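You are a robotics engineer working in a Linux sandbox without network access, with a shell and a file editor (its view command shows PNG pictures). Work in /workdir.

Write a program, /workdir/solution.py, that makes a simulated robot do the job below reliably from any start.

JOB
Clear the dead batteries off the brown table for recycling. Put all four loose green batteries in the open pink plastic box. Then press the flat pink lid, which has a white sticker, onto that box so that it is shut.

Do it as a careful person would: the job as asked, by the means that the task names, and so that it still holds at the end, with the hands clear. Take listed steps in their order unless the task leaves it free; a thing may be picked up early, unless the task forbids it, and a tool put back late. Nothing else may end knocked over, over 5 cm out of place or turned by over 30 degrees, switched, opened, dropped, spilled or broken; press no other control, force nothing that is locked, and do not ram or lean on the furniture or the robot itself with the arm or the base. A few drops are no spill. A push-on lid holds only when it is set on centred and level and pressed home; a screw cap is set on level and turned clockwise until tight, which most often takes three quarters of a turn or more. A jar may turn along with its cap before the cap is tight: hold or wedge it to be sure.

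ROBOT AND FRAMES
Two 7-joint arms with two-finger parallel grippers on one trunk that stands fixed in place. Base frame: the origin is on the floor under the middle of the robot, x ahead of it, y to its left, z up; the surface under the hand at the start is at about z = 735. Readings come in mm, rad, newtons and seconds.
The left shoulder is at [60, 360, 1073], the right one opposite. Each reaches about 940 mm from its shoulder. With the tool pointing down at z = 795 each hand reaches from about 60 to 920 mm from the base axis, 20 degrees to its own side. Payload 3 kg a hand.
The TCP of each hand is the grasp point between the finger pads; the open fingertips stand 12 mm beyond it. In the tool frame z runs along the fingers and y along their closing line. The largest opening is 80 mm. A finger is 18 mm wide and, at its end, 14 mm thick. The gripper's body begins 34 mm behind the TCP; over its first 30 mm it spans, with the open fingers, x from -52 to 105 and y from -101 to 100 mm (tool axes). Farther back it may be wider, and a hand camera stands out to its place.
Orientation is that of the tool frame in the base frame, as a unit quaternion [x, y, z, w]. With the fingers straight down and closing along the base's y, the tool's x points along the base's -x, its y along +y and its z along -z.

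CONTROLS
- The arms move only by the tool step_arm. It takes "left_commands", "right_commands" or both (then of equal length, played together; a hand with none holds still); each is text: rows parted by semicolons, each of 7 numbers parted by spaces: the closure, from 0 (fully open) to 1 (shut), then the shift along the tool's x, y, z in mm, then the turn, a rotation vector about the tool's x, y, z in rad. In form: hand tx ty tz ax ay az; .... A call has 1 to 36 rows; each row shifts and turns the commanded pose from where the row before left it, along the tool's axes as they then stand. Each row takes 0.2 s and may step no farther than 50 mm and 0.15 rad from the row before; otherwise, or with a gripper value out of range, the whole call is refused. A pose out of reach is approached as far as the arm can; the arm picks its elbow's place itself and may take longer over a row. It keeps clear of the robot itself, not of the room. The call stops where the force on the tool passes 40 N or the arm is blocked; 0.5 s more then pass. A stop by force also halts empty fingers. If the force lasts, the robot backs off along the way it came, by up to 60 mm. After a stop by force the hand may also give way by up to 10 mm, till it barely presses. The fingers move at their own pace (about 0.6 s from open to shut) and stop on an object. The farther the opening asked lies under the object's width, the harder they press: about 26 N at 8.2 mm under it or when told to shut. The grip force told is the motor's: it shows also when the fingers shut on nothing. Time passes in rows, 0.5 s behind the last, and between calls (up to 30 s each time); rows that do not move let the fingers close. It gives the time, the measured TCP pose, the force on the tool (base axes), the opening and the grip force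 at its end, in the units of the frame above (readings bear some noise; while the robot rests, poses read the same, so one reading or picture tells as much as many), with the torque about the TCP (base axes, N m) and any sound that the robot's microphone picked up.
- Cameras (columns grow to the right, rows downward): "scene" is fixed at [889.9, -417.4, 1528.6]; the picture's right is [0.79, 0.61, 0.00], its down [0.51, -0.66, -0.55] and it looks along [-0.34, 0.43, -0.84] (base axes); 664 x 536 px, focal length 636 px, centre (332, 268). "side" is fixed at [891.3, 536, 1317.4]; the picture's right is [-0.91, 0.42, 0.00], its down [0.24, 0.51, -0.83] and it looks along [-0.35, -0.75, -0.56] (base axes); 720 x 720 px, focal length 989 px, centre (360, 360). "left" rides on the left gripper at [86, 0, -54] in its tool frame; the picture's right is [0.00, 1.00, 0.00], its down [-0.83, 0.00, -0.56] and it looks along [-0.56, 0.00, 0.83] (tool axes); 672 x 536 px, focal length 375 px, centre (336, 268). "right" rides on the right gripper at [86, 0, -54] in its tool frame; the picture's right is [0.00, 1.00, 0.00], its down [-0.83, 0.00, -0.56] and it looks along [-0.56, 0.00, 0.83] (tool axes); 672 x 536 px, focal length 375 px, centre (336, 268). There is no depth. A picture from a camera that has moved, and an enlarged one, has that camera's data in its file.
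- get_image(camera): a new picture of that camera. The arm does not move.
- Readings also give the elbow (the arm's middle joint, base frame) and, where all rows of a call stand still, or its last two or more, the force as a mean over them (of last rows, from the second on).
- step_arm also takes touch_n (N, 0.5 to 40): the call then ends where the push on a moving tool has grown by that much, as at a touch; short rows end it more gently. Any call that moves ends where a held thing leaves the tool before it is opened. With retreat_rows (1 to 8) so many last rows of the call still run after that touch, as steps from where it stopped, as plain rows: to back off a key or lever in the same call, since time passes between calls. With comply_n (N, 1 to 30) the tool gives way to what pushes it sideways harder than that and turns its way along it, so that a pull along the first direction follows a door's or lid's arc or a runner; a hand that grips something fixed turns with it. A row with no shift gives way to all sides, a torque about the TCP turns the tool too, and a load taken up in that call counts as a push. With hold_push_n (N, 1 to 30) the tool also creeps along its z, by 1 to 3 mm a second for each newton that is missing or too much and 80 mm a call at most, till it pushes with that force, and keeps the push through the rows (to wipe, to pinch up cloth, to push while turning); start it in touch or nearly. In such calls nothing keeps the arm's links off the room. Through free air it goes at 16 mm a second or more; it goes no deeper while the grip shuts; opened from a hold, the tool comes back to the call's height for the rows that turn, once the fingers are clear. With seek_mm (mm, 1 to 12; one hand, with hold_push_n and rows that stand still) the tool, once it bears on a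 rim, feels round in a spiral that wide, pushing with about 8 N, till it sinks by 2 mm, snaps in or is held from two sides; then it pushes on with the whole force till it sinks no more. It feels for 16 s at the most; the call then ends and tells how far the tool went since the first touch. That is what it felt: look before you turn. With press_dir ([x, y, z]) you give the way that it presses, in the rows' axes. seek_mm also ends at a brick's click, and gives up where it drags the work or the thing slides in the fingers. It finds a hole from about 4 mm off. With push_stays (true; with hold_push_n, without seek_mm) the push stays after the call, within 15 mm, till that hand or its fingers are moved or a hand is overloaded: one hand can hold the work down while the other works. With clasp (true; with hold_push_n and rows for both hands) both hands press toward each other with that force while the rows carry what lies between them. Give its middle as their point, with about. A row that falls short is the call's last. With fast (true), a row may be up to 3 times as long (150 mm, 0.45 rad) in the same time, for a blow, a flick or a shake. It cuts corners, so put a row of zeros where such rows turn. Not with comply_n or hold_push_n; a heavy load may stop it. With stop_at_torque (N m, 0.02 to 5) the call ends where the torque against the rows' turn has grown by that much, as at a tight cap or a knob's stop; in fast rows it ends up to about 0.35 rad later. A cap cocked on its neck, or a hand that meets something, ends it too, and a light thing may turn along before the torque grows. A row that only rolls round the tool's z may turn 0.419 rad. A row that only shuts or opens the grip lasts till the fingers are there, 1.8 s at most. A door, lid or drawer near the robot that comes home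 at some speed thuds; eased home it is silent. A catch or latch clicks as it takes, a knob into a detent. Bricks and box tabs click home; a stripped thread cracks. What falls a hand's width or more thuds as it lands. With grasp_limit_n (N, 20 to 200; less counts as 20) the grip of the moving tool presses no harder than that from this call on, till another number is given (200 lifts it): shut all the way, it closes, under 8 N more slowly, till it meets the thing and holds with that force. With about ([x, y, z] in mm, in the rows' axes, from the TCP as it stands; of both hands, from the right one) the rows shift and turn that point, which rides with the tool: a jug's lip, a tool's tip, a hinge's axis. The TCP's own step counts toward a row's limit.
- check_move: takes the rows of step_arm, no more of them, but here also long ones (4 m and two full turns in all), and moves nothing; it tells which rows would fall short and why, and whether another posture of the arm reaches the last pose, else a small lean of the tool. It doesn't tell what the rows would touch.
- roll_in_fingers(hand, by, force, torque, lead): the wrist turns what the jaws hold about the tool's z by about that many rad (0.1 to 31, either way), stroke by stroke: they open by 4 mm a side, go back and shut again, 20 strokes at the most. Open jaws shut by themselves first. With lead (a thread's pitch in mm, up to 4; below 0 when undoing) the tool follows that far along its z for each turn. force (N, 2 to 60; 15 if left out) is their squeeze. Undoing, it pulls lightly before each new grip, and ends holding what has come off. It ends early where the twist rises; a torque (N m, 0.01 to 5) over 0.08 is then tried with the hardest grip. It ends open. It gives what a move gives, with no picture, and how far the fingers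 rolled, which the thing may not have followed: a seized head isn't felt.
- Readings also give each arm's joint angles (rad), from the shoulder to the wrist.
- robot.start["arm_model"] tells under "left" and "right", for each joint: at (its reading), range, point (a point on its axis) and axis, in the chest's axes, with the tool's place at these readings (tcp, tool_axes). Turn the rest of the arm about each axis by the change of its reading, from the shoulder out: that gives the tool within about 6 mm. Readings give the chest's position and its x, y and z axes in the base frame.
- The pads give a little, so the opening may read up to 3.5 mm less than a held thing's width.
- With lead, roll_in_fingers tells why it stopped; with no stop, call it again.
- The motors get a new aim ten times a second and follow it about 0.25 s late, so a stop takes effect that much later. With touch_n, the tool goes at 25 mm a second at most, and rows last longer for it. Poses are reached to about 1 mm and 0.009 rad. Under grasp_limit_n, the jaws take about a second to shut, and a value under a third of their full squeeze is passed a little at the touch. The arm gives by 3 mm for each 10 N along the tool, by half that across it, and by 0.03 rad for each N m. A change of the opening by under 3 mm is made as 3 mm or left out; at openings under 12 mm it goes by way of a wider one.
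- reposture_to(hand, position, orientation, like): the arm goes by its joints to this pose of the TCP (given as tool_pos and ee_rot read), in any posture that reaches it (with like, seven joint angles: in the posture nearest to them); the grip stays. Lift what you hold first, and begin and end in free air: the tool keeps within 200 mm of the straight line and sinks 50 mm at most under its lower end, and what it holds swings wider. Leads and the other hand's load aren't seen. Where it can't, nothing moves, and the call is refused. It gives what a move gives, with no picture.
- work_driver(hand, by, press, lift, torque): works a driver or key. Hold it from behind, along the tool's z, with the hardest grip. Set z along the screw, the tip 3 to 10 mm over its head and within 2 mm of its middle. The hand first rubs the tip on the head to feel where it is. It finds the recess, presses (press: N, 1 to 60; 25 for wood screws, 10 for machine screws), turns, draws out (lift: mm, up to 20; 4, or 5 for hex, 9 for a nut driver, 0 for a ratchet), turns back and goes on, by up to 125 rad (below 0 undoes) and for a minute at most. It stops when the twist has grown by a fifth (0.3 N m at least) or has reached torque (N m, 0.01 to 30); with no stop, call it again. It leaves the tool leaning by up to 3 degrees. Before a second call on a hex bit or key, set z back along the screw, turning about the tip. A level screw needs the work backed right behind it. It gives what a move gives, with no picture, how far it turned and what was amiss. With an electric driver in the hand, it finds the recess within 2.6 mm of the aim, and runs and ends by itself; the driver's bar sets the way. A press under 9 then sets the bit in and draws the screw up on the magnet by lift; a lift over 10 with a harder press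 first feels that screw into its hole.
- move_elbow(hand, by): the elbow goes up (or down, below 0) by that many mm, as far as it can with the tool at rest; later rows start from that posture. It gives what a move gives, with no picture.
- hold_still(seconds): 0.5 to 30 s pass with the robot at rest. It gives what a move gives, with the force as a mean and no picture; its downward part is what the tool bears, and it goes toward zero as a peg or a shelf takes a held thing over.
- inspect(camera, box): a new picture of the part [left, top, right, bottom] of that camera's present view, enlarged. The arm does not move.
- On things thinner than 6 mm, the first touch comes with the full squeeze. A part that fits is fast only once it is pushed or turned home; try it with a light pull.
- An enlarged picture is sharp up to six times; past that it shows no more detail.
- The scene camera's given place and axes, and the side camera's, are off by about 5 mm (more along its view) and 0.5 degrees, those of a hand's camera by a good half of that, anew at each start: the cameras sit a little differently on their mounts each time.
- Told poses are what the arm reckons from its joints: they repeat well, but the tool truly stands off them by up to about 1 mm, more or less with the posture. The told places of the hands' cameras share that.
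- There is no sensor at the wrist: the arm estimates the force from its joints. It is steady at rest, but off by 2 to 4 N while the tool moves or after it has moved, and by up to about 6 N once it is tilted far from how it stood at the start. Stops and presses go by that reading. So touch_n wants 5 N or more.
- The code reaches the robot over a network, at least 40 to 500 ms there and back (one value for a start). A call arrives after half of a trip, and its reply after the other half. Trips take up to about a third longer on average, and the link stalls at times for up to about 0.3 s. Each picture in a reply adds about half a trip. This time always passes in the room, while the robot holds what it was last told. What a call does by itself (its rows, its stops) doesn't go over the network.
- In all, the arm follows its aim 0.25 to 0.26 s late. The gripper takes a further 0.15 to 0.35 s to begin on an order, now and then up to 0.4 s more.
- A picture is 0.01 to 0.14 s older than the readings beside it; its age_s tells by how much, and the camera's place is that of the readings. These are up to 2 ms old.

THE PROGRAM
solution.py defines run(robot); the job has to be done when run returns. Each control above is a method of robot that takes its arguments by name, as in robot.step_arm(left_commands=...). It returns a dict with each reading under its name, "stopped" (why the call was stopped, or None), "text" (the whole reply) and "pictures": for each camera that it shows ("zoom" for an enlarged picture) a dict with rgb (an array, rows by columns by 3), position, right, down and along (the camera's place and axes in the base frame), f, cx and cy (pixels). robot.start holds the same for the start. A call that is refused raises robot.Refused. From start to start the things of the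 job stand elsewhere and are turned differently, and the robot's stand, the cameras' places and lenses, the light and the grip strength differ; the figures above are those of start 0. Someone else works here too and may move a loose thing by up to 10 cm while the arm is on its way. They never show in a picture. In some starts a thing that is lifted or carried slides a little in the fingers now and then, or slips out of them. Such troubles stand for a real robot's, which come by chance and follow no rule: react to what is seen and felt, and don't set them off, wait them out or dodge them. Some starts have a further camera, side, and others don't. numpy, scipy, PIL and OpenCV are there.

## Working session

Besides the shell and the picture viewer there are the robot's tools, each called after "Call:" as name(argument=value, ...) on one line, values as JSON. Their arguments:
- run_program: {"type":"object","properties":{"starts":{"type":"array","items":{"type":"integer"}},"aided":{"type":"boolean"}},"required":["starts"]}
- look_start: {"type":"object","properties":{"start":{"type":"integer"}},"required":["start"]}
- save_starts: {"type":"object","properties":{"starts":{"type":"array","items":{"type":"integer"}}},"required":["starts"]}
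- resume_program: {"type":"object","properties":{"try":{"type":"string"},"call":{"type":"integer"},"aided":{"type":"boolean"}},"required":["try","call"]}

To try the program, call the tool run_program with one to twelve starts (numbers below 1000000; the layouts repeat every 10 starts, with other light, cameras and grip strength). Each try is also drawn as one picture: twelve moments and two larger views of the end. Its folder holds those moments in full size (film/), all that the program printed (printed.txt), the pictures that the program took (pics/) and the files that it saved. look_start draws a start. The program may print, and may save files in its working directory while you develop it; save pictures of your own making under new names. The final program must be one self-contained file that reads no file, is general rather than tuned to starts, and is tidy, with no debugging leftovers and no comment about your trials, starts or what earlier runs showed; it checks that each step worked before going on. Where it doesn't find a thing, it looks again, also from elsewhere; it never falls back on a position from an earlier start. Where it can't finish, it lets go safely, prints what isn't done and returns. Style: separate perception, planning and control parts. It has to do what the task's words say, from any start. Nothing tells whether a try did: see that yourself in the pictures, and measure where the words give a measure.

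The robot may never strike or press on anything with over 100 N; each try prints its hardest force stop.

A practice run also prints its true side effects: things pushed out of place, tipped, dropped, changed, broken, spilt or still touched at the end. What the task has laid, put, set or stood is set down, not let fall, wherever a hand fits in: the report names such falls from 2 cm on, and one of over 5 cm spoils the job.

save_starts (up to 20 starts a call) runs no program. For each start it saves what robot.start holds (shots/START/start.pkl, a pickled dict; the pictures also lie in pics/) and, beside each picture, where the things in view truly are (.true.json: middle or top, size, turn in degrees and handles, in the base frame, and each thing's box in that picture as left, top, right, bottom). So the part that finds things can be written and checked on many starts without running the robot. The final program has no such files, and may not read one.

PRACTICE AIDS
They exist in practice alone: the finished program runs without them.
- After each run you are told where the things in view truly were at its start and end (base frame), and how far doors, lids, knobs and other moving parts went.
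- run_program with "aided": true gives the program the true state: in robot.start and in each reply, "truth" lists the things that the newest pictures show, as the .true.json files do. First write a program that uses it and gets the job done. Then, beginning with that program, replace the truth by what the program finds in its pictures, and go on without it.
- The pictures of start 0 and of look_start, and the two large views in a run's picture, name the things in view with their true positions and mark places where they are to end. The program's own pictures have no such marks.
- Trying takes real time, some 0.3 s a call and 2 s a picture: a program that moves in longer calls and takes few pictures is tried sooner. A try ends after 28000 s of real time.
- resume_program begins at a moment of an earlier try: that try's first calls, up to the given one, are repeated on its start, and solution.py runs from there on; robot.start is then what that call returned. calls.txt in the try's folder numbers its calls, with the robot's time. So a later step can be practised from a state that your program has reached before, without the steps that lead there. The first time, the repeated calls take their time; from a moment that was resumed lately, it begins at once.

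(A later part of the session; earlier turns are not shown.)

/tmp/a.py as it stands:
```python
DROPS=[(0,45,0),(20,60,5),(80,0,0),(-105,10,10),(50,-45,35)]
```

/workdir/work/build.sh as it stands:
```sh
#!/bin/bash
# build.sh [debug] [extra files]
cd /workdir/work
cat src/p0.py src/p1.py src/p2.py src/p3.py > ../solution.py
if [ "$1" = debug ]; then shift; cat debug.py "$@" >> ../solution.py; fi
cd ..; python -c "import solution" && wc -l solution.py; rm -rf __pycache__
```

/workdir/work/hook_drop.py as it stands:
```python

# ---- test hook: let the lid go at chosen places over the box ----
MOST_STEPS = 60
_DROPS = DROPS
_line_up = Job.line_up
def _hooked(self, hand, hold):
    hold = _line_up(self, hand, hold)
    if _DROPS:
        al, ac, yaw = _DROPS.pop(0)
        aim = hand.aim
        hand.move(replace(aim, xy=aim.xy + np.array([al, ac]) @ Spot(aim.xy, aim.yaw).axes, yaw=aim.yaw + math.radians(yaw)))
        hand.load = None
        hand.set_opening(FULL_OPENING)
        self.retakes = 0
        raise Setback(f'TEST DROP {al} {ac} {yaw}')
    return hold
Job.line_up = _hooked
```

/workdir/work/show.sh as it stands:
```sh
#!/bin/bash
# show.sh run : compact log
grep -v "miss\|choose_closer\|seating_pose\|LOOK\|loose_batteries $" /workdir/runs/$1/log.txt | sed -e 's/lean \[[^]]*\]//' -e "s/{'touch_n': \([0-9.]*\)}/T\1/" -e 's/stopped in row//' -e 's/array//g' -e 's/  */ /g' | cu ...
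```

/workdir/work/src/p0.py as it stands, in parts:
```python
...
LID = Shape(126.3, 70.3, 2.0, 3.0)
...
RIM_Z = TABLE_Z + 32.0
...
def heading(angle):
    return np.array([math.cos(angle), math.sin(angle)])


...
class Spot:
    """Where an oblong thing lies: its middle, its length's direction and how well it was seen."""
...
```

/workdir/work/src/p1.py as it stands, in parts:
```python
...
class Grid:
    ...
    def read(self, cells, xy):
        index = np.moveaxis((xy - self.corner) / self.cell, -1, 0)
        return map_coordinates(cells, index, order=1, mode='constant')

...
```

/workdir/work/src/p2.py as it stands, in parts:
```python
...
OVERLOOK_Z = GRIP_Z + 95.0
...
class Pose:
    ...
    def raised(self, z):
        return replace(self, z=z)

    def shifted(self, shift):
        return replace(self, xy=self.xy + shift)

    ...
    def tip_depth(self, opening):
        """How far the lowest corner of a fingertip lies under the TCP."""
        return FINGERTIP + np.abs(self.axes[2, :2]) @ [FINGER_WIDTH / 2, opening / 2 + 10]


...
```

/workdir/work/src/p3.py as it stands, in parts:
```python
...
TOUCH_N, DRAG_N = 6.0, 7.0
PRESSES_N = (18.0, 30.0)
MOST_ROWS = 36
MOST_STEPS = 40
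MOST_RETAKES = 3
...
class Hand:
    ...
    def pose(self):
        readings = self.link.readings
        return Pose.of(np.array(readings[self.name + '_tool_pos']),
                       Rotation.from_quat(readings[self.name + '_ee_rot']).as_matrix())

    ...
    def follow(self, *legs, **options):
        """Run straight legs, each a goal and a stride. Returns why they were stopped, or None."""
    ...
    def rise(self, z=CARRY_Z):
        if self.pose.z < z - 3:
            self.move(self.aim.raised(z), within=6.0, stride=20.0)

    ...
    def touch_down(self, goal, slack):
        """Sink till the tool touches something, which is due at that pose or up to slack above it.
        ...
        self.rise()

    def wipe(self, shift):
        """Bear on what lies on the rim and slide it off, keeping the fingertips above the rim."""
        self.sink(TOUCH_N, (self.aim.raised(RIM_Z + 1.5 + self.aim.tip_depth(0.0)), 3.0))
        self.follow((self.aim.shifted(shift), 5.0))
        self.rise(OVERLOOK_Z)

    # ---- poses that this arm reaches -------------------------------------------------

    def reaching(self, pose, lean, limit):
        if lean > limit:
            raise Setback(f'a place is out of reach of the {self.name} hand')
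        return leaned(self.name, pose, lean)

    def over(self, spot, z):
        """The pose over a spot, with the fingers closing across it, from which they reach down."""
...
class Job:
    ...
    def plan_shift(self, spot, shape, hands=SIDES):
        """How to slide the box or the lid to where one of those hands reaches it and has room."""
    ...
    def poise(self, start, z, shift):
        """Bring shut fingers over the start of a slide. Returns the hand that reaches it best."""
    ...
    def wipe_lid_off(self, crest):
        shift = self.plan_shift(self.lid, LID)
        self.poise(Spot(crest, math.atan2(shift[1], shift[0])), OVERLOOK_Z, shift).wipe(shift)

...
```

Call:
resume_program(try="013_start35", call=72, aided=true)

```text
start 35: the program ran to its end; ended at 657 s after 288 calls; force stops 0; side effects: none; picture: runs/017_start35/film.png
truly, at the start (base frame, mm): battery middle [596.0, -109.0, 742.0], turned -70.0 degrees; plastic box middle [662.0, 33.0, 751.0], turned 123.0 degrees; battery middle [591.0, 176.0, 742.0], turned -20.0 degrees; battery middle [733.0, -98.0, 742.0], turned -45.0 degrees; battery middle [545.0, 80.0, 742.0], turned -90.0 degrees; box lid middle [728.0, 200.0, 737.0], turned -90.0 degrees; cross screwdriver middle [750.0, 360.0, 750.0], turned -20.0 degrees
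truly, at the end (base frame, mm): battery middle [676.0, 15.0, 746.0], turned 124.0 degrees; plastic box middle [666.0, 30.0, 751.0], turned 124.0 degrees; battery middle [685.0, 3.0, 746.0], turned -56.0 degrees; battery middle [652.0, 53.0, 746.0], turned -56.0 degrees; battery middle [694.0, -9.0, 746.0], turned -56.0 degrees; cross screwdriver middle [750.0, 360.0, 750.0], turned -20.0 degrees
21 Looking again, because TEST DROP 0 45 0.
68 Looking again, because TEST DROP 20 60 5.
109 Looking again, because TEST DROP 80 0 0.
172 Looking again, because something slipped out of the right hand.
212 Looking again, because TEST DROP 50 -45 35.
288 Done.
```

```bash
cd /workdir/work; ./show.sh 017_start35 190 | grep  "by_box\|Looking\|plan_drag\|gap 0.0\|grip_lid\|snap\|thud\|Done" | sed -e 's/F \[[^]]*\]//'; ls ../runs/017_start35/pics/*.png | wc -l; grep -c LOOK ../runs/017_start35/log.txt
```

```text
 grip_lid xy [727.8 199.3] open 80 width 74 room 2.9 slide 0
Looking again, because TEST DROP 0 45 0.
 find_lid_by_box (([719.4, 63. , 748.4]), ([123.9, 1.1, 27.9])) TRUE [([717.0, 62.0, 754.0], -56.0, 28), ([664.0, 31.0, 751.0], 123.0, 0)]
 plan_drag [38.1 22. ]
 24 138.7s left n4 [721.3 7.5 842.2] yaw -59.8 gap 0.0/32N  
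 25 143.4s left n21 [721.5 6.5 781.9] yaw -59.8 gap 0.0/32N  T6.0 
 26 145.8s left n9 [759.4 29.1 781.1] yaw -59.8 gap 0.0/32N  
 27 147.4s left n5 [760.3 29.2 843.3] yaw -59.8 gap 0.0/31N  
 find_lid_by_box (([728.7, 68.2, 730. ]), ([121.5, 2.6, -1.1])) TRUE [([725.0, 68.0, 737.0], -57.0, 1), ([664.0, 31.0, 751.0], 123.0, 0)]
 grip_lid xy [724.8 67.3] open 80 width 74 room -0.5 slide 0
 plan_drag [35.5 6.3]
 41 170.2s left n14 [743.4 66.6 792.5] yaw 32.3 gap 0.0/33N  
 42 173.9s left n19 [744.4 66.6 750.9] yaw 32.3 gap 0.0/33N  T6.0 16 (left hand): TOUCH 
 43 176.0s left n8 [779.1 72.4 750.5] yaw 32.3 gap 0.0/33N  {'hold_push_n': 7.0} 
 44 177.4s left n4 [778.8 73.8 789. ] yaw 32.3 gap 0.0/33N  
 45 178.4s left n2 [779.2 73.1 791.8] yaw 32.3 gap 0.0/34N  
 find_lid_by_box (([763.6, 74. , 730.4]), ([122.5, 1.6, -1.1])) TRUE [([759.0, 74.0, 737.0], -57.0, 1), ([664.0, 31.0, 751.0], 123.0, 0)]
 grip_lid xy [759.2 73.3] open 80 width 74 room 2.9 slide 0
Looking again, because TEST DROP 20 60 5.
 find_lid_by_box (([732.8, 62.5, 731.3]), ([117.4, 1.6, -1.3])) TRUE [([729.0, 63.0, 737.0], -62.0, 1), ([664.0, 31.0, 751.0], 123.0, 0)]
 grip_lid xy [729.5 62.3] open 80 width 74 room -0.5 slide 0
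 plan_drag [24.2 14. ]
 82 234.8s left n14 [742. 70.7 792.1] yaw 28.0 gap 0.0/33N  
 83 238.7s left n19 [742.7 69.8 750.6] yaw 27.9 gap 0.0/33N  T6.0 16 (left hand): TOUCH 
 84 240.4s left n6 [766.5 83.2 750.5] yaw 27.9 gap 0.0/33N  {'hold_push_n': 7.0} 
 85 241.8s left n4 [766.4 84.4 787.7] yaw 27.9 gap 0.0/34N  
 86 242.8s left n2 [766.3 84.2 792.8] yaw 27.9 gap 0.0/33N  
 find_lid_by_box (([757. , 75. , 730.4]), ([116.7, 1.8, -0.8])) TRUE [([753.0, 74.0, 737.0], -62.0, 1), ([664.0, 31.0, 751.0], 123.0, 0)]
 grip_lid xy [753.9 74.4] open 80 width 74 room 1.1 slide 0
Looking again, because TEST DROP 80 0 0.
 find_lid_by_box (([706.6, -48. , 755. ]), ([122.6, -20.3, -0.2])) TRUE [([704.0, -48.0, 758.0], -57.0, 20), ([664.0, 31.0, 751.0], 123.0, 0)]
 plan_drag [ 42. -72.7]
113 285.8s right n16 [684.4 -11.7 842.9] yaw 30.0 gap 0.0/33N  
114 290.6s right n21 [684.9 -11.9 781.7] yaw 29.9 gap 0.0/33N  T6.0 
115 294.6s right n17 [725.9 -84.5 781.8] yaw 29.9 gap 0.0/34N  
116 296.1s right n5 [725.9 -84.5 843.5] yaw 29.9 gap 0.0/33N  
117 299.9s right n15 [ 399.5 -398.8 999.9] yaw -0.1 gap 0.0/34N  
 find_lid_by_box (([720.1, -69.9, 751.7]), ([123.5, -16.7, -0.6])) TRUE [([718.0, -70.0, 754.0], -56.0, 17), ([666.0, 26.0, 751.0], 124.0, 0)]
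 plan_drag [ 22. -38.1]
121 311.9s right n16 [691.9 -25.6 842.5] yaw 29.9 gap 0.0/34N  
122 316.7s right n21 [692.2 -25.2 782.9] yaw 29.9 gap 0.0/33N  T6.0 
123 319.0s right n9 [714.2 -63.4 782. ] yaw 29.9 gap 0.0/34N  
124 320.6s right n5 [714.4 -63.3 844.1] yaw 29.9 gap 0.0/33N  
125 324.2s right n15 [ 399.7 -400.2 1000.2] yaw 0.2 gap 0.0/34N  
 find_lid_by_box (([730.5, -86.9, 750.4]), ([124.1, -15. , -0.4])) TRUE [([729.0, -87.0, 752.0], -56.0, 15), ([670.0, 20.0, 751.0], 124.0, 0)]
 plan_drag [ 14. -24.2]
129 336.3s right n16 [700.4 -37.7 843.3] yaw 29.7 gap 0.0/33N  
130 341.1s right n21 [700.8 -38. 782.6] yaw 29.7 gap 0.0/33N  T6.0 
131 342.9s right n6 [714.8 -62.1 781.8] yaw 29.7 gap 0.0/34N  
132 344.4s right n5 [714.5 -62.4 844.2] yaw 29.7 gap 0.0/33N  
133 348.0s right n15 [ 401. -400.7 1001.1] yaw 0.3 gap 0.0/33N  
 find_lid_by_box (([730.6, -86.9, 750.4]), ([124.1, -15. , -0.5])) TRUE [([729.0, -87.0, 752.0], -56.0, 15), ([670.0, 20.0, 751.0], 124.0, 0)]
 plan_drag [ 14. -24.2]
137 360.0s right n16 [701.5 -38. 843.8] yaw 29.9 gap 0.0/33N  
138 364.8s right n21 [701.2 -37.7 783.2] yaw 29.9 gap 0.0/33N  T6.0 
139 366.6s right n6 [715.6 -62.2 783. ] yaw 29.9 gap 0.0/33N  
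140 368.1s right n5 [715.6 -62.7 844.2] yaw 29.9 gap 0.0/34N  
141 371.7s right n15 [ 400.1 -400.9 1000.1] yaw -0.0 gap 0.0/34N  
 find_lid_by_box (([730.3, -87. , 750.6]), ([124.1, -15. , -0.5])) TRUE [([729.0, -87.0, 752.0], -56.0, 15), ([670.0, 20.0, 751.0], 124.0, 0)]
 plan_drag [ 14. -24.2]
145 384.8s right n16 [699.4 -39.1 844.2] yaw 30.0 gap 0.0/34N  
146 389.6s right n21 [699.7 -38.8 781.7] yaw 29.9 gap 0.0/33N  T6.0 
147 391.3s right n6 [714.2 -63.2 781.1] yaw 29.9 gap 0.0/34N  
148 392.9s right n5 [714.2 -63.3 843.3] yaw 29.9 gap 0.0/33N  
149 396.4s right n15 [ 400. -400.6 998.2] yaw 0.0 gap 0.0/34N  
 find_lid_by_box (([731.5, -88.2, 735.9]), ([124.5, -0.8, -1. ])) TRUE [([730.0, -89.0, 737.0], -55.0, 1), ([670.0, 20.0, 751.0], 124.0, 0)]
 grip_lid xy [730.2 -89.5] open 80 width 74 room 2.9 slide 0
Looking again, because something slipped out of the right hand.
 find_lid_by_box (([621.4, 87.8, 758. ]), ([125.4, 26.3, 10.7])) TRUE [([619.0, 88.0, 759.0], -56.0, 21), ([670.0, 20.0, 751.0], 124.0, 0)]
 plan_drag [-31.5 86.5]
176 448.5s left n12 [639.3 58.5 842. ] yaw 20.2 gap 0.0/33N  
177 453.2s left n21 [639.6 58.4 782.1] yaw 20.2 gap 0.0/33N  T6.0 
178 457.6s left n19 [608.7 143.9 781.5] yaw 20.2 gap 0.0/34N  
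179 459.2s left n5 [607.8 144.4 842.8] yaw 20.3 gap 0.0/33N  
 find_lid_by_box None TRUE [([607.0, 118.0, 753.0], -56.0, 16), ([669.0, 22.0, 751.0], 124.0, 0)]
 find_lid_by_box (([609.1, 119.6, 751.2]), ([124. , 16.1, 0.7])) TRUE [([607.0, 118.0, 753.0], -56.0, 16), ([669.0, 22.0, 751.0], 124.0, 0)]
 plan_drag [-15. 41.3]
184 468.8s left n4 [638.6 73.8 842.1] yaw 20.1 gap 0.0/33N  
185 473.5s left n21 [638.4 73.5 782.2] yaw 20.1 gap 0.0/33N  T6.0 
186 475.9s left n9 [622.9 115.3 781.2] yaw 20.1 gap 0.0/34N  
187 477.5s left n5 [623.1 115.6 843.2] yaw 20.1 gap 0.0/33N  
 find_lid_by_box None TRUE [([601.0, 135.0, 737.0], -56.0, 1), ([666.0, 29.0, 751.0], 124.0, 0)]
 find_lid_by_box (([602.9, 138.2, 733.9]), ([123.7, 0.7, 0.1])) TRUE [([601.0, 135.0, 737.0], -56.0, 1), ([666.0, 29.0, 751.0], 124.0, 0)]
 grip_lid xy [601.1 134.2] open 80 width 74 room 2.9 slide 0
Looking again, because TEST DROP 50 -45 35.
 find_lid_by_box (([648.4, -58.9, 749.1]), ([137.9, 0.8, -26.5])) TRUE [([647.0, -58.0, 753.0], -42.0, 26), ([666.0, 29.0, 751.0], 124.0, 0)]
 plan_drag [-18. -21.4]
216 523.2s right n15 [704.7 -69.1 841.1] yaw -39.9 gap 0.0/33N  
217 528.0s right n21 [705.4 -69.6 781.1] yaw -39.9 gap 0.0/34N  T6.0 
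218 529.7s right n6 [687. -90.8 780.7] yaw -39.9 gap 0.0/34N  
219 531.3s right n5 [686.9 -91. 842.2] yaw -39.9 gap 0.0/34N  
220 534.7s right n14 [ 399.3 -399.6 999.6] yaw 0.0 gap 0.0/33N  
 find_lid_by_box (([643.5, -63.2, 733. ]), ([133. , -0.1, -0.1])) TRUE [([642.0, -62.0, 737.0], -47.0, 1), ([666.0, 29.0, 751.0], 124.0, 0)]
 grip_lid xy [642.1 -62.6] open 80 width 74 room -0.5 slide 0
 plan_drag [-21.4 -18. ]
235 563.8s right n14 [632.7 -68.8 791.1] yaw 43.1 gap 0.0/33N  
236 567.1s right n19 [633.1 -69.1 750.8] yaw 42.9 gap 0.0/33N  T6.0 14 (right hand): TOUCH 
237 568.9s right n6 [612.4 -86.2 750.5] yaw 43.1 gap 0.0/34N  {'hold_push_n': 7.0} 
238 570.3s right n4 [611.7 -87.1 789.6] yaw 43.1 gap 0.0/33N  
239 573.6s right n14 [ 399.7 -400.2 1000.2] yaw 0.1 gap 0.0/33N  
 find_lid_by_box (([626. , -78.1, 732.4]), ([133.6, 0.2, -0.3])) TRUE [([625.0, -77.0, 737.0], -46.0, 1), ([666.0, 29.0, 751.0], 124.0, 0)]
 grip_lid xy [624.8 -77. ] open 80 width 74 room -0.5 slide 0
 plan_drag [-20. 0.]
254 603.1s right n14 [603.2 -70.6 791.7] yaw 43.3 gap 0.0/31N  
255 606.5s right n19 [604.1 -70.6 750.9] yaw 43.3 gap 0.0/30N  T6.0 14 (right hand): TOUCH 
256 607.9s right n4 [585.9 -70.5 750.5] yaw 43.3 gap 0.0/31N  {'hold_push_n': 7.0} 
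257 609.2s right n4 [583.8 -70.6 789.4] yaw 43.3 gap 0.0/31N  
258 612.6s right n14 [ 399.9 -399.8 1000.1] yaw 0.2 gap 0.0/31N  
 find_lid_by_box (([608.3, -77.6, 732.6]), ([133.8, 0.4, -0.6])) TRUE [([607.0, -76.0, 737.0], -46.0, 1), ([666.0, 29.0, 751.0], 124.0, 0)]
 grip_lid xy [607.5 -76.7] open 80 width 74 room 2.9 slide 0
282 649.6s left n15 [665.9 27.1 777.7] yaw -56.3 gap 73.1/20N  T18.0 11 (left hand): TOUCH ['heard: snap']
 find_lid_by_box (([665.4, 31.3, 766.7]), ([124. , 1.6, -0.4])) TRUE [([665.0, 29.0, 768.0], -56.0, 0), ([666.0, 30.0, 751.0], 124.0, 0)]
Done.
84
83
```

```bash
cd /workdir/work; python - <<'E'
s=open('src/p3.py').read()
old=s[s.index("    def wipe(self, shift):"):s.index("    # ---- poses that this arm")]
new='''    def wipe(self, shift):
        """Bear on what lies on the rim and slide it off, keeping the fingertips above the rim."""
        on_rim = RIM_Z + self.aim.tip_depth(0.0)
        self.touch_down(self.aim.raised(on_rim + 4), slack=4.0)
        start = self.aim.raised(max(self.pose.z - 1.0, on_rim + 0.3))
        self.follow((start, 2.0), (start.shifted(shift), 5.0))
        self.rise(OVERLOOK_Z)

'''
s=s.replace(old,new)
s=s.replace('''        shift = self.plan_shift(self.lid, LID)
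        self.poise(Spot(crest, math.atan2(shift[1], shift[0])), OVERLOOK_Z, shift).wipe(shift)''','''        away = math.atan2(*self.plan_shift(self.lid, LID)[::-1])
        shift = WIPE_LENGTH * heading(away)
        self.poise(Spot(crest, away), OVERLOOK_Z, shift).wipe(shift)''')
s=s.replace("MOST_STEPS = 40","MOST_STEPS = 60").replace("PRESSES_N = (18.0, 30.0)","PRESSES_N = (18.0, 30.0)\nWIPE_LENGTH = 35.0")
open('src/p3.py','w').write(s)
E
echo "DROPS=[(108,0,0),(-105,10,10),(0,-42,0),(-75,-20,-20),(30,55,60)]" > /tmp/a.py; ./build.sh debug /tmp/a.py hook_drop.py;  grep -n "^ *[0-9]* LOOK" ../runs/013_start34/printed.txt | tail -7; grep -n batteries_in_box ../runs/013_start34/printed.txt | cut -c1-60
```

```text
1556 solution.py
166: 78 LOOK right
180: 85 LOOK right
188: 88 LOOK left
192: 90 LOOK left
205: 96 LOOK left
210: 98 LOOK left
226:106 LOOK left
54:       batteries_in_box [-26.3  -0.8]/-1d/q0.93 TRUE [-26
89:       batteries_in_box [-17.7  -0.5]/-0d/q0.92 [-49.6  -
148:       batteries_in_box [-0.   0.1]/0d/q0.93 [-50.6  -1.
182:       batteries_in_box [25.9  0.5]/1d/q0.93 [-22.4  -0.
227:       batteries_in_box  TRUE [-45.2   0.4] z746 [9.6 0.
```

Call:
resume_program(try="013_start34", call=85, aided=true)

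```text
start 34: the program ran to its end; ended at 2118 s after 950 calls; force stops 0; side effects: pink box was pushed out of place; picture: runs/018_start34/film.png
truly, at the start (base frame, mm): battery middle [596.0, -159.0, 742.0], turned -70.0 degrees; plastic box middle [608.0, -73.0, 751.0], turned -23.0 degrees; battery middle [591.0, 126.0, 742.0], turned -20.0 degrees; battery middle [733.0, -148.0, 742.0], turned -45.0 degrees; battery middle [545.0, 30.0, 742.0], turned -90.0 degrees; cross screwdriver middle [750.0, 310.0, 750.0], turned -20.0 degrees; box lid middle [728.0, 150.0, 737.0], turned -90.0 degrees
truly, at the end (base frame, mm): battery middle [740.0, 2.0, 746.0], turned -47.0 degrees; plastic box middle [705.0, 39.0, 751.0], turned -47.0 degrees; battery middle [719.0, 23.0, 746.0], turned -47.0 degrees; battery middle [686.0, 58.0, 746.0], turned -47.0 degrees; battery middle [730.0, 12.0, 746.0], turned -47.0 degrees; cross screwdriver middle [750.0, 310.0, 750.0], turned -20.0 degrees
23 Looking again, because the left hand did not get to its aim (out of reach).
53 Looking again, because TEST DROP -105 10 10.
131 Looking again, because TEST DROP 0 -42 0.
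177 Looking again, because TEST DROP -75 -20 -20.
265 Looking again, because TEST DROP 30 55 60.
314 Looking again, because the box is not where it was.
337 Looking again, because the box is not where it was.
360 Looking again, because the box is not where it was.
382 Looking again, because the box is not where it was.
404 Looking again, because the box is not where it was.
426 Looking again, because the box is not where it was.
449 Looking again, because the box is not where it was.
472 Looking again, because the box is not where it was.
495 Looking again, because the box is not where it was.
517 Looking again, because the box is not where it was.
540 Looking again, because the box is not where it was.
563 Looking again, because the box is not where it was.
586 Looking again, because the box is not where it was.
609 Looking again, because the box is not where it was.
632 Looking again, because the box is not where it was.
655 Looking again, because the box is not where it was.
677 Looking again, because the box is not where it was.
699 Looking again, because the box is not where it was.
721 Looking again, because the box is not where it was.
744 Looking again, because the box is not where it was.
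766 Looking again, because the box is not where it was.
789 Looking again, because the box is not where it was.
812 Looking again, because the box is not where it was.
835 Looking again, because the box is not where it was.
858 Looking again, because the box is not where it was.
880 Looking again, because the box is not where it was.
903 Looking again, because the box is not where it was.
926 Looking again, because the box is not where it was.
949 Looking again, because the box is not where it was.
950 Not done: only 0 of 4 batteries were seen in the box, and the box is not shut.
```

```bash
cd /workdir/work; ./show.sh 018_start34 190 | awk '/^3[4-9][0-9] /{exit} {print}' | grep  "by_box\|Looking\|plan_drag\|gap 0.0.*T6\|gap 0.0.* n[89] \|grip_lid\|snap\|thud\|Done" | sed -e 's/F \[[^]]*\]//' -e 's/find_lid_by_box/L/' ; echo; ./show.sh 018_start34 150 | sed -n '/^314 /,/^337 /p'| grep -v "^3.. .*N F"
```

```text
 grip_lid xy [728.9 149.8] open 80 width 74 room 2.9 slide 0
Looking again, because the left hand did not get to its aim (out of reach).
 L (([754. , 36.9, 730.8]), ([179.9, 0.5, -1.4])) TRUE [([750.0, 33.0, 737.0], 0.0, 1), ([666.0, -88.0, 751.0], -22.0, 0)]
 grip_lid xy [750.9 33.1] open 80 width 74 room 2.9 slide 0
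Looking again, because TEST DROP -105 10 10.
 L None TRUE [([566.0, -43.0, 754.0], -15.0, 16), ([666.0, -88.0, 751.0], -22.0, 0)]
 L (([566.4, -40.7, 753.4]), ([164.4, 16.3, 3.1])) TRUE [([566.0, -43.0, 754.0], -15.0, 16), ([666.0, -88.0, 751.0], -22.0, 0)]
 plan_drag [31.5 86.5]
 60 251.6s right n21 [613.3 -55.7 782.6] yaw -19.8 gap 0.0/34N  T6.0 21 (right hand): TOUCH 
 L None TRUE [([577.0, -10.0, 754.0], -15.0, 15), ([669.0, -72.0, 751.0], -30.0, 0)]
 L (([577.3, -8.3, 754.4]), ([164. , 15.5, 5.2])) TRUE [([577.0, -10.0, 754.0], -15.0, 15), ([669.0, -72.0, 751.0], -30.0, 0)]
 plan_drag [17.8 48.9]
 68 269.9s right n21 [622.7 -26.2 782.9] yaw -19.9 gap 0.0/34N  T6.0 21 (right hand): TOUCH 
 L None TRUE [([586.0, 24.0, 754.0], -15.0, 14), ([669.0, -62.0, 751.0], -36.0, 0)]
 L (([587.3, 25.4, 752.6]), ([163.8, 14.5, 5.8])) TRUE [([586.0, 24.0, 754.0], -15.0, 14), ([669.0, -62.0, 751.0], -36.0, 0)]
 plan_drag [10. 17.3]
 76 288.5s right n21 [634.6 0.1 782.8] yaw -30.0 gap 0.0/35N  T6.0 19 (right hand): TOUCH 
 L None TRUE [([602.0, 54.0, 754.0], -15.0, 14), ([671.0, -42.0, 751.0], -48.0, 0)]
 L (([602.7, 56.7, 752.4]), ([163.5, 13.1, 8.2])) TRUE [([602.0, 54.0, 754.0], -15.0, 14), ([671.0, -42.0, 751.0], -48.0, 0)]
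 plan_drag [20. 0.]
 85 310.8s left n21 [646.6 23. 782.6] yaw -90.0 gap 0.0/34N  T6.0 20 (left hand): TOUCH 
 L (([643. , 64.7, 735. ]), ([166. , 3.4, 2.5])) TRUE [([643.0, 63.0, 737.0], -13.0, 1), ([673.0, -42.0, 751.0], -49.0, 0)]
 grip_lid xy [644.1 63.2] open 80 width 74 room -0.5 slide 0
 plan_drag [ 3.5 19.7]
104 354.4s left n19 [646.1 78.2 751.3] yaw -103.1 gap 0.0/22N  T6.0 14 (left hand): TOUCH 
 L (([647. , 81.5, 732.8]), ([166. , 4.8, 3. ])) TRUE [([647.0, 80.0, 737.0], -13.0, 1), ([673.0, -42.0, 751.0], -49.0, 0)]
 grip_lid xy [648.1 81.2] open 80 width 74 room 1.6 slide 0
Looking again, because TEST DROP 0 -42 0.
 L (([625.3, -83.4, 750.9]), ([130.8, 0.7, -26. ])) TRUE [([624.0, -84.0, 753.0], -49.0, 26), ([673.0, -42.0, 751.0], -49.0, 0)]
 plan_drag [-22. -38.1]
135 406.6s right n21 [656.1 -71.9 783. ] yaw -29.9 gap 0.0/34N  T6.0 21 (right hand): TOUCH 
 L (([618.9, -88.9, 730.1]), ([133. , 4.5, -1.9])) TRUE [([619.0, -88.0, 737.0], -49.0, 1), ([674.0, -42.0, 751.0], -49.0, 0)]
 grip_lid xy [619.9 -88.2] open 80 width 74 room -0.5 slide 0
 plan_drag [-18. -31.2]
152 437.9s right n19 [ 617.6 -103.1 751.7] yaw 41.0 gap 0.0/34N  T6.0 14 (right hand): TOUCH 
 L (([ 603.5, -117.1, 733.9]), ([131.3, 0.4, -0.5])) TRUE [([602.0, -117.0, 737.0], -49.0, 1), ([674.0, -42.0, 751.0], -49.0, 0)]
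 grip_lid xy [ 602.6 -117.5] open 80 width 74 room 2.9 slide 0
Looking again, because TEST DROP -75 -20 -20.
 L (([609.5, 3.1, 761.7]), ([114. , 24.6, -10.3])) TRUE [([607.0, 3.0, 762.0], -66.0, 22), ([674.0, -42.0, 751.0], -49.0, 0)]
 plan_drag [-46. -79.7]
181 485.9s right n21 [625.2 -24.1 782.5] yaw -29.9 gap 0.0/32N  T6.0 20 (right hand): TOUCH 
 L (([581.3, -21.9, 755.3]), ([111.3, 1.6, -28.2])) TRUE [([579.0, -25.0, 753.0], -69.0, 26), ([674.0, -43.0, 751.0], -48.0, 0)]
 plan_drag [-15.3 -12.9]
187 498.2s right n21 [605.8 -17.6 782.6] yaw -49.8 gap 0.0/34N  T6.0 20 (right hand): TOUCH 
 L (([570.9, -30. , 732.8]), ([111.4, 5.4, -0.6])) TRUE [([569.0, -31.0, 737.0], -69.0, 1), ([672.0, -44.0, 751.0], -47.0, 0)]
 grip_lid xy [569.4 -30.7] open 80 width 74 room -0.5 slide 0
 plan_drag [ -6.8 -18.8]
204 534.7s right n19 [566.8 -53.8 751.5] yaw 20.4 gap 0.0/34N  T6.0 14 (right hand): TOUCH 
 L (([564.3, -47.4, 733.4]), ([111.6, 4.8, -1.5])) TRUE [([563.0, -49.0, 737.0], -69.0, 1), ([672.0, -44.0, 751.0], -47.0, 0)]
 grip_lid xy [562.9 -48.4] open 80 width 74 room -0.5 slide 0
 plan_drag [ 3.5 -19.7]
222 571.2s right n19 [570.1 -74.9 751.4] yaw 20.8 gap 0.0/22N  T6.0 13 (right hand): TOUCH 
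 L (([568.6, -65.6, 735.5]), ([111.1, 3. , -1.3])) TRUE [([567.0, -68.0, 737.0], -70.0, 1), ([672.0, -44.0, 751.0], -47.0, 0)]
 grip_lid xy [565.5 -68.9] open 80 width 74 room -0.2 slide 0
 plan_drag [ -0. -20.]
240 605.0s right n19 [570.3 -95.5 751.4] yaw 20.0 gap 0.0/35N  T6.0 16 (right hand): TOUCH 
 L (([568.8, -87.6, 733. ]), ([110.1, 1.1, 0.6])) TRUE [([568.0, -87.0, 737.0], -70.0, 1), ([672.0, -44.0, 751.0], -47.0, 0)]
 grip_lid xy [567.8 -86.8] open 80 width 74 room 2.9 slide 0
Looking again, because TEST DROP 30 55 60.
 L (([731.4, -27. , 759.2]), ([-166.5, -17.6, 9.4])) TRUE [([732.0, -29.0, 761.0], 14.0, 20), ([672.0, -44.0, 751.0], -47.0, 0)]
 plan_drag [34.2 94. ]
269 655.0s right n21 [696.2 -39.5 783.1] yaw -19.9 gap 0.0/22N  T6.0 21 (right hand): TOUCH 
 L (([744.6, 6. , 758.4]), ([-166.4, -16.9, 9.6])) TRUE [([745.0, 4.0, 761.0], 14.0, 20), ([684.0, -12.0, 751.0], -47.0, 0)]
 plan_drag [17.8 48.9]
275 667.7s right n21 [708.6 -7.8 783.1] yaw -19.9 gap 0.0/34N  T6.0 20 (right hand): TOUCH 
 L (([756.6, 36.3, 752.7]), ([-167.2, -13.6, 6.2])) TRUE [([757.0, 35.0, 755.0], 13.0, 15), ([686.0, -9.0, 751.0], -47.0, 0)]
 plan_drag [ 3.5 19.7]
282 687.3s left n21 [709.1 9.2 782.8] yaw -9.8 gap 0.0/34N  T6.0 21 (left hand): TOUCH 
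 L (([763.8, 71.9, 751.5]), ([-166.8, -12.1, 7.3])) TRUE [([764.0, 71.0, 753.0], 13.0, 13), ([689.0, 10.0, 751.0], -46.0, 0)]
 plan_drag [10. 17.3]
290 712.8s left n21 [717. 36. 782.9] yaw -29.8 gap 0.0/34N  T6.0 20 (left hand): TOUCH 
 L None TRUE [([781.0, 102.0, 753.0], 13.0, 13), ([705.0, 39.0, 751.0], -47.0, 0)]
 L None TRUE [([781.0, 102.0, 753.0], 13.0, 13), ([705.0, 39.0, 751.0], -47.0, 0)]
Looking again, because the box is not where it was.
 L None TRUE [([781.0, 102.0, 753.0], 13.0, 13), ([705.0, 39.0, 751.0], -47.0, 0)]
 L None TRUE [([781.0, 102.0, 753.0], 13.0, 13), ([705.0, 39.0, 751.0], -47.0, 0)]
Looking again, because the box is not where it was.
 L None TRUE [([781.0, 102.0, 753.0], 13.0, 13), ([705.0, 39.0, 751.0], -47.0, 0)]
```

```bash
cd /workdir/work; sed -n '/^ 17 LOOK/,/^ 27 /p' ../runs/018_start34/log.txt | cut -c1-170; grep choose_closer ../runs/018_start34/log.txt | head -3; sed -n '/^31[0-9] LOOK/,/^Looking/p' ../runs/018_start34/log.txt | grep -v "gap" | cut -c1-150 | head -24
```

```text
       choose_closer ('left', 0.0, np.True_)
       choose_closer ('left', 0.0, np.True_)
       choose_closer ('right', 0.0, np.True_)
312 LOOK left
       find_lid None
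       loose_batteries 
314 LOOK left
       find_box None
Looking again, because the box is not where it was.
317 LOOK right
       find_lid_by_box None TRUE [([781.0, 102.0, 753.0], 13.0, 13), ([705.0, 39.0, 751.0], -47.0, 0)]
319 LOOK right
       find_lid_by_box None TRUE [([781.0, 102.0, 753.0], 13.0, 13), ([705.0, 39.0, 751.0], -47.0, 0)]
321 LOOK right
       find_lid None
       find_box (703.8,37.2,133.1d q1.00) err[1.2 -1.8 0.1d]
       loose_batteries 
323 LOOK left
       find_lid None
       loose_batteries 
326 LOOK right
       find_lid None
       loose_batteries 
329 LOOK left
       find_lid None
       loose_batteries 
331 LOOK left
```

```bash
cd /workdir/work; sed -n '/^ 16 /,/^ 27 /p' ../runs/018_start34/log.txt | cut -c1-170; sed -n '/^ *294 /,/^Looking/p' ../runs/018_start34/log.txt | grep  "find_" | cut -c1-100 | tail -18
```

```text
 16 168.4s left  n1  [729.  149.4 747.8] yaw -90.2 lean [0.1 0.1] gap 72.9/17N F [-0.6  0.4  0.1]   
 17 169.8s left  n4  [728.7 149.3 791.9] yaw -90.2 lean [0.  0.2] gap 72.9/18N F [-0.3 -1.3 -0.5]   
 18 LOOK left
       find_hold base [-0.4  2.  12.6] room [730.7 148.9 779.3] ypr [-90.   -0.1  -0.6] (730.7,148.9,-90.0d q0.00) err[-1.1 0.7 -0.0d][([728.0, 150.0, 781.0], 1)]
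       seating_pose (array([665.4, -90.7, 779.6]), -22.0, array([0.1, 0.6]))
 19 173.2s left  n11 [665.4 -91.  796.5] yaw -22.4 lean [0.2 0.4] gap 72.9/17N F [ 0.8 -0.7  0. ]   
 20 LOOK left
       find_hold base [-0.5  2.  12.6] room [666.6 -89.3 783.9] ypr [-21.8   0.   -0.2] (666.6,-89.3,-21.8d q0.00) err[-2.1 -0.3 0.2d][([664.0, -90.0, 785.0], 0)]
       box_under_lid (667.1,-89.2,158.4d q0.82) err[-1.5 -0.7 0.4d]
 21 174.8s left  n5  [ 712.1 -109.3  796.4] yaw -21.9 lean [0.2 0.3] gap 72.9/18N F [0.7 1.  0.9]   
       miss [-53.4  22.1   0.7]
 22 175.7s left  n3  [ 712.  -109.5  796.4] yaw -21.9 lean [0.2 0.3] gap 72.9/17N F [0.6 1.  0.8]   
       miss [-53.5  21.9   0.7]
 23 176.5s left  n3  [ 712.  -109.5  796.5] yaw -21.9 lean [0.2 0.3] gap 72.9/17N F [0.7 0.8 0.8]   
       miss [-53.5  21.9   0.8]
Looking again, because the left hand did not get to its aim (out of reach).
       free_place [750.   32.5]
 24 178.6s left  n6  [750.4  33.  792. ] yaw -0.2 lean [0.  0.1] gap 72.9/17N F [-0.5  0.4 -0.4]   
 25 182.8s left  n19 [751.1  32.6 748.2] yaw -0.3 lean [ 0.1 -0.1] gap 72.9/18N F [-0.5  0.1  0.1] {'touch_n': 6.0} stopped in row 18 (left hand): TOUCH 
 26 183.7s left  n1  [750.6  33.1 749.3] yaw 0.2 lean [ 0.1 -0.1] gap 72.9/18N F [-0.2  0.6  0.6]   
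 27 184.9s left  n1  [750.6  33.  749.2] yaw 0.2 lean [ 0.1 -0.1] gap 80.0/0N F [0.1 0.5 0.7]   
       find_lid_by_box None TRUE [([781.0, 102.0, 753.0], 13.0, 13), ([705.0, 39.0, 751.0], -47.0, 0
       find_lid_by_box None TRUE [([781.0, 102.0, 753.0], 13.0, 13), ([705.0, 39.0, 751.0], -47.0, 0
       find_lid None
       find_box (703.6,37.1,133.1d q0.99) err[1.4 -1.9 0.1d]
       find_lid None
       find_lid None
       find_lid None
       find_lid (711.7,39.2,132.7d q0.80)
       find_lid None
       find_box None
```

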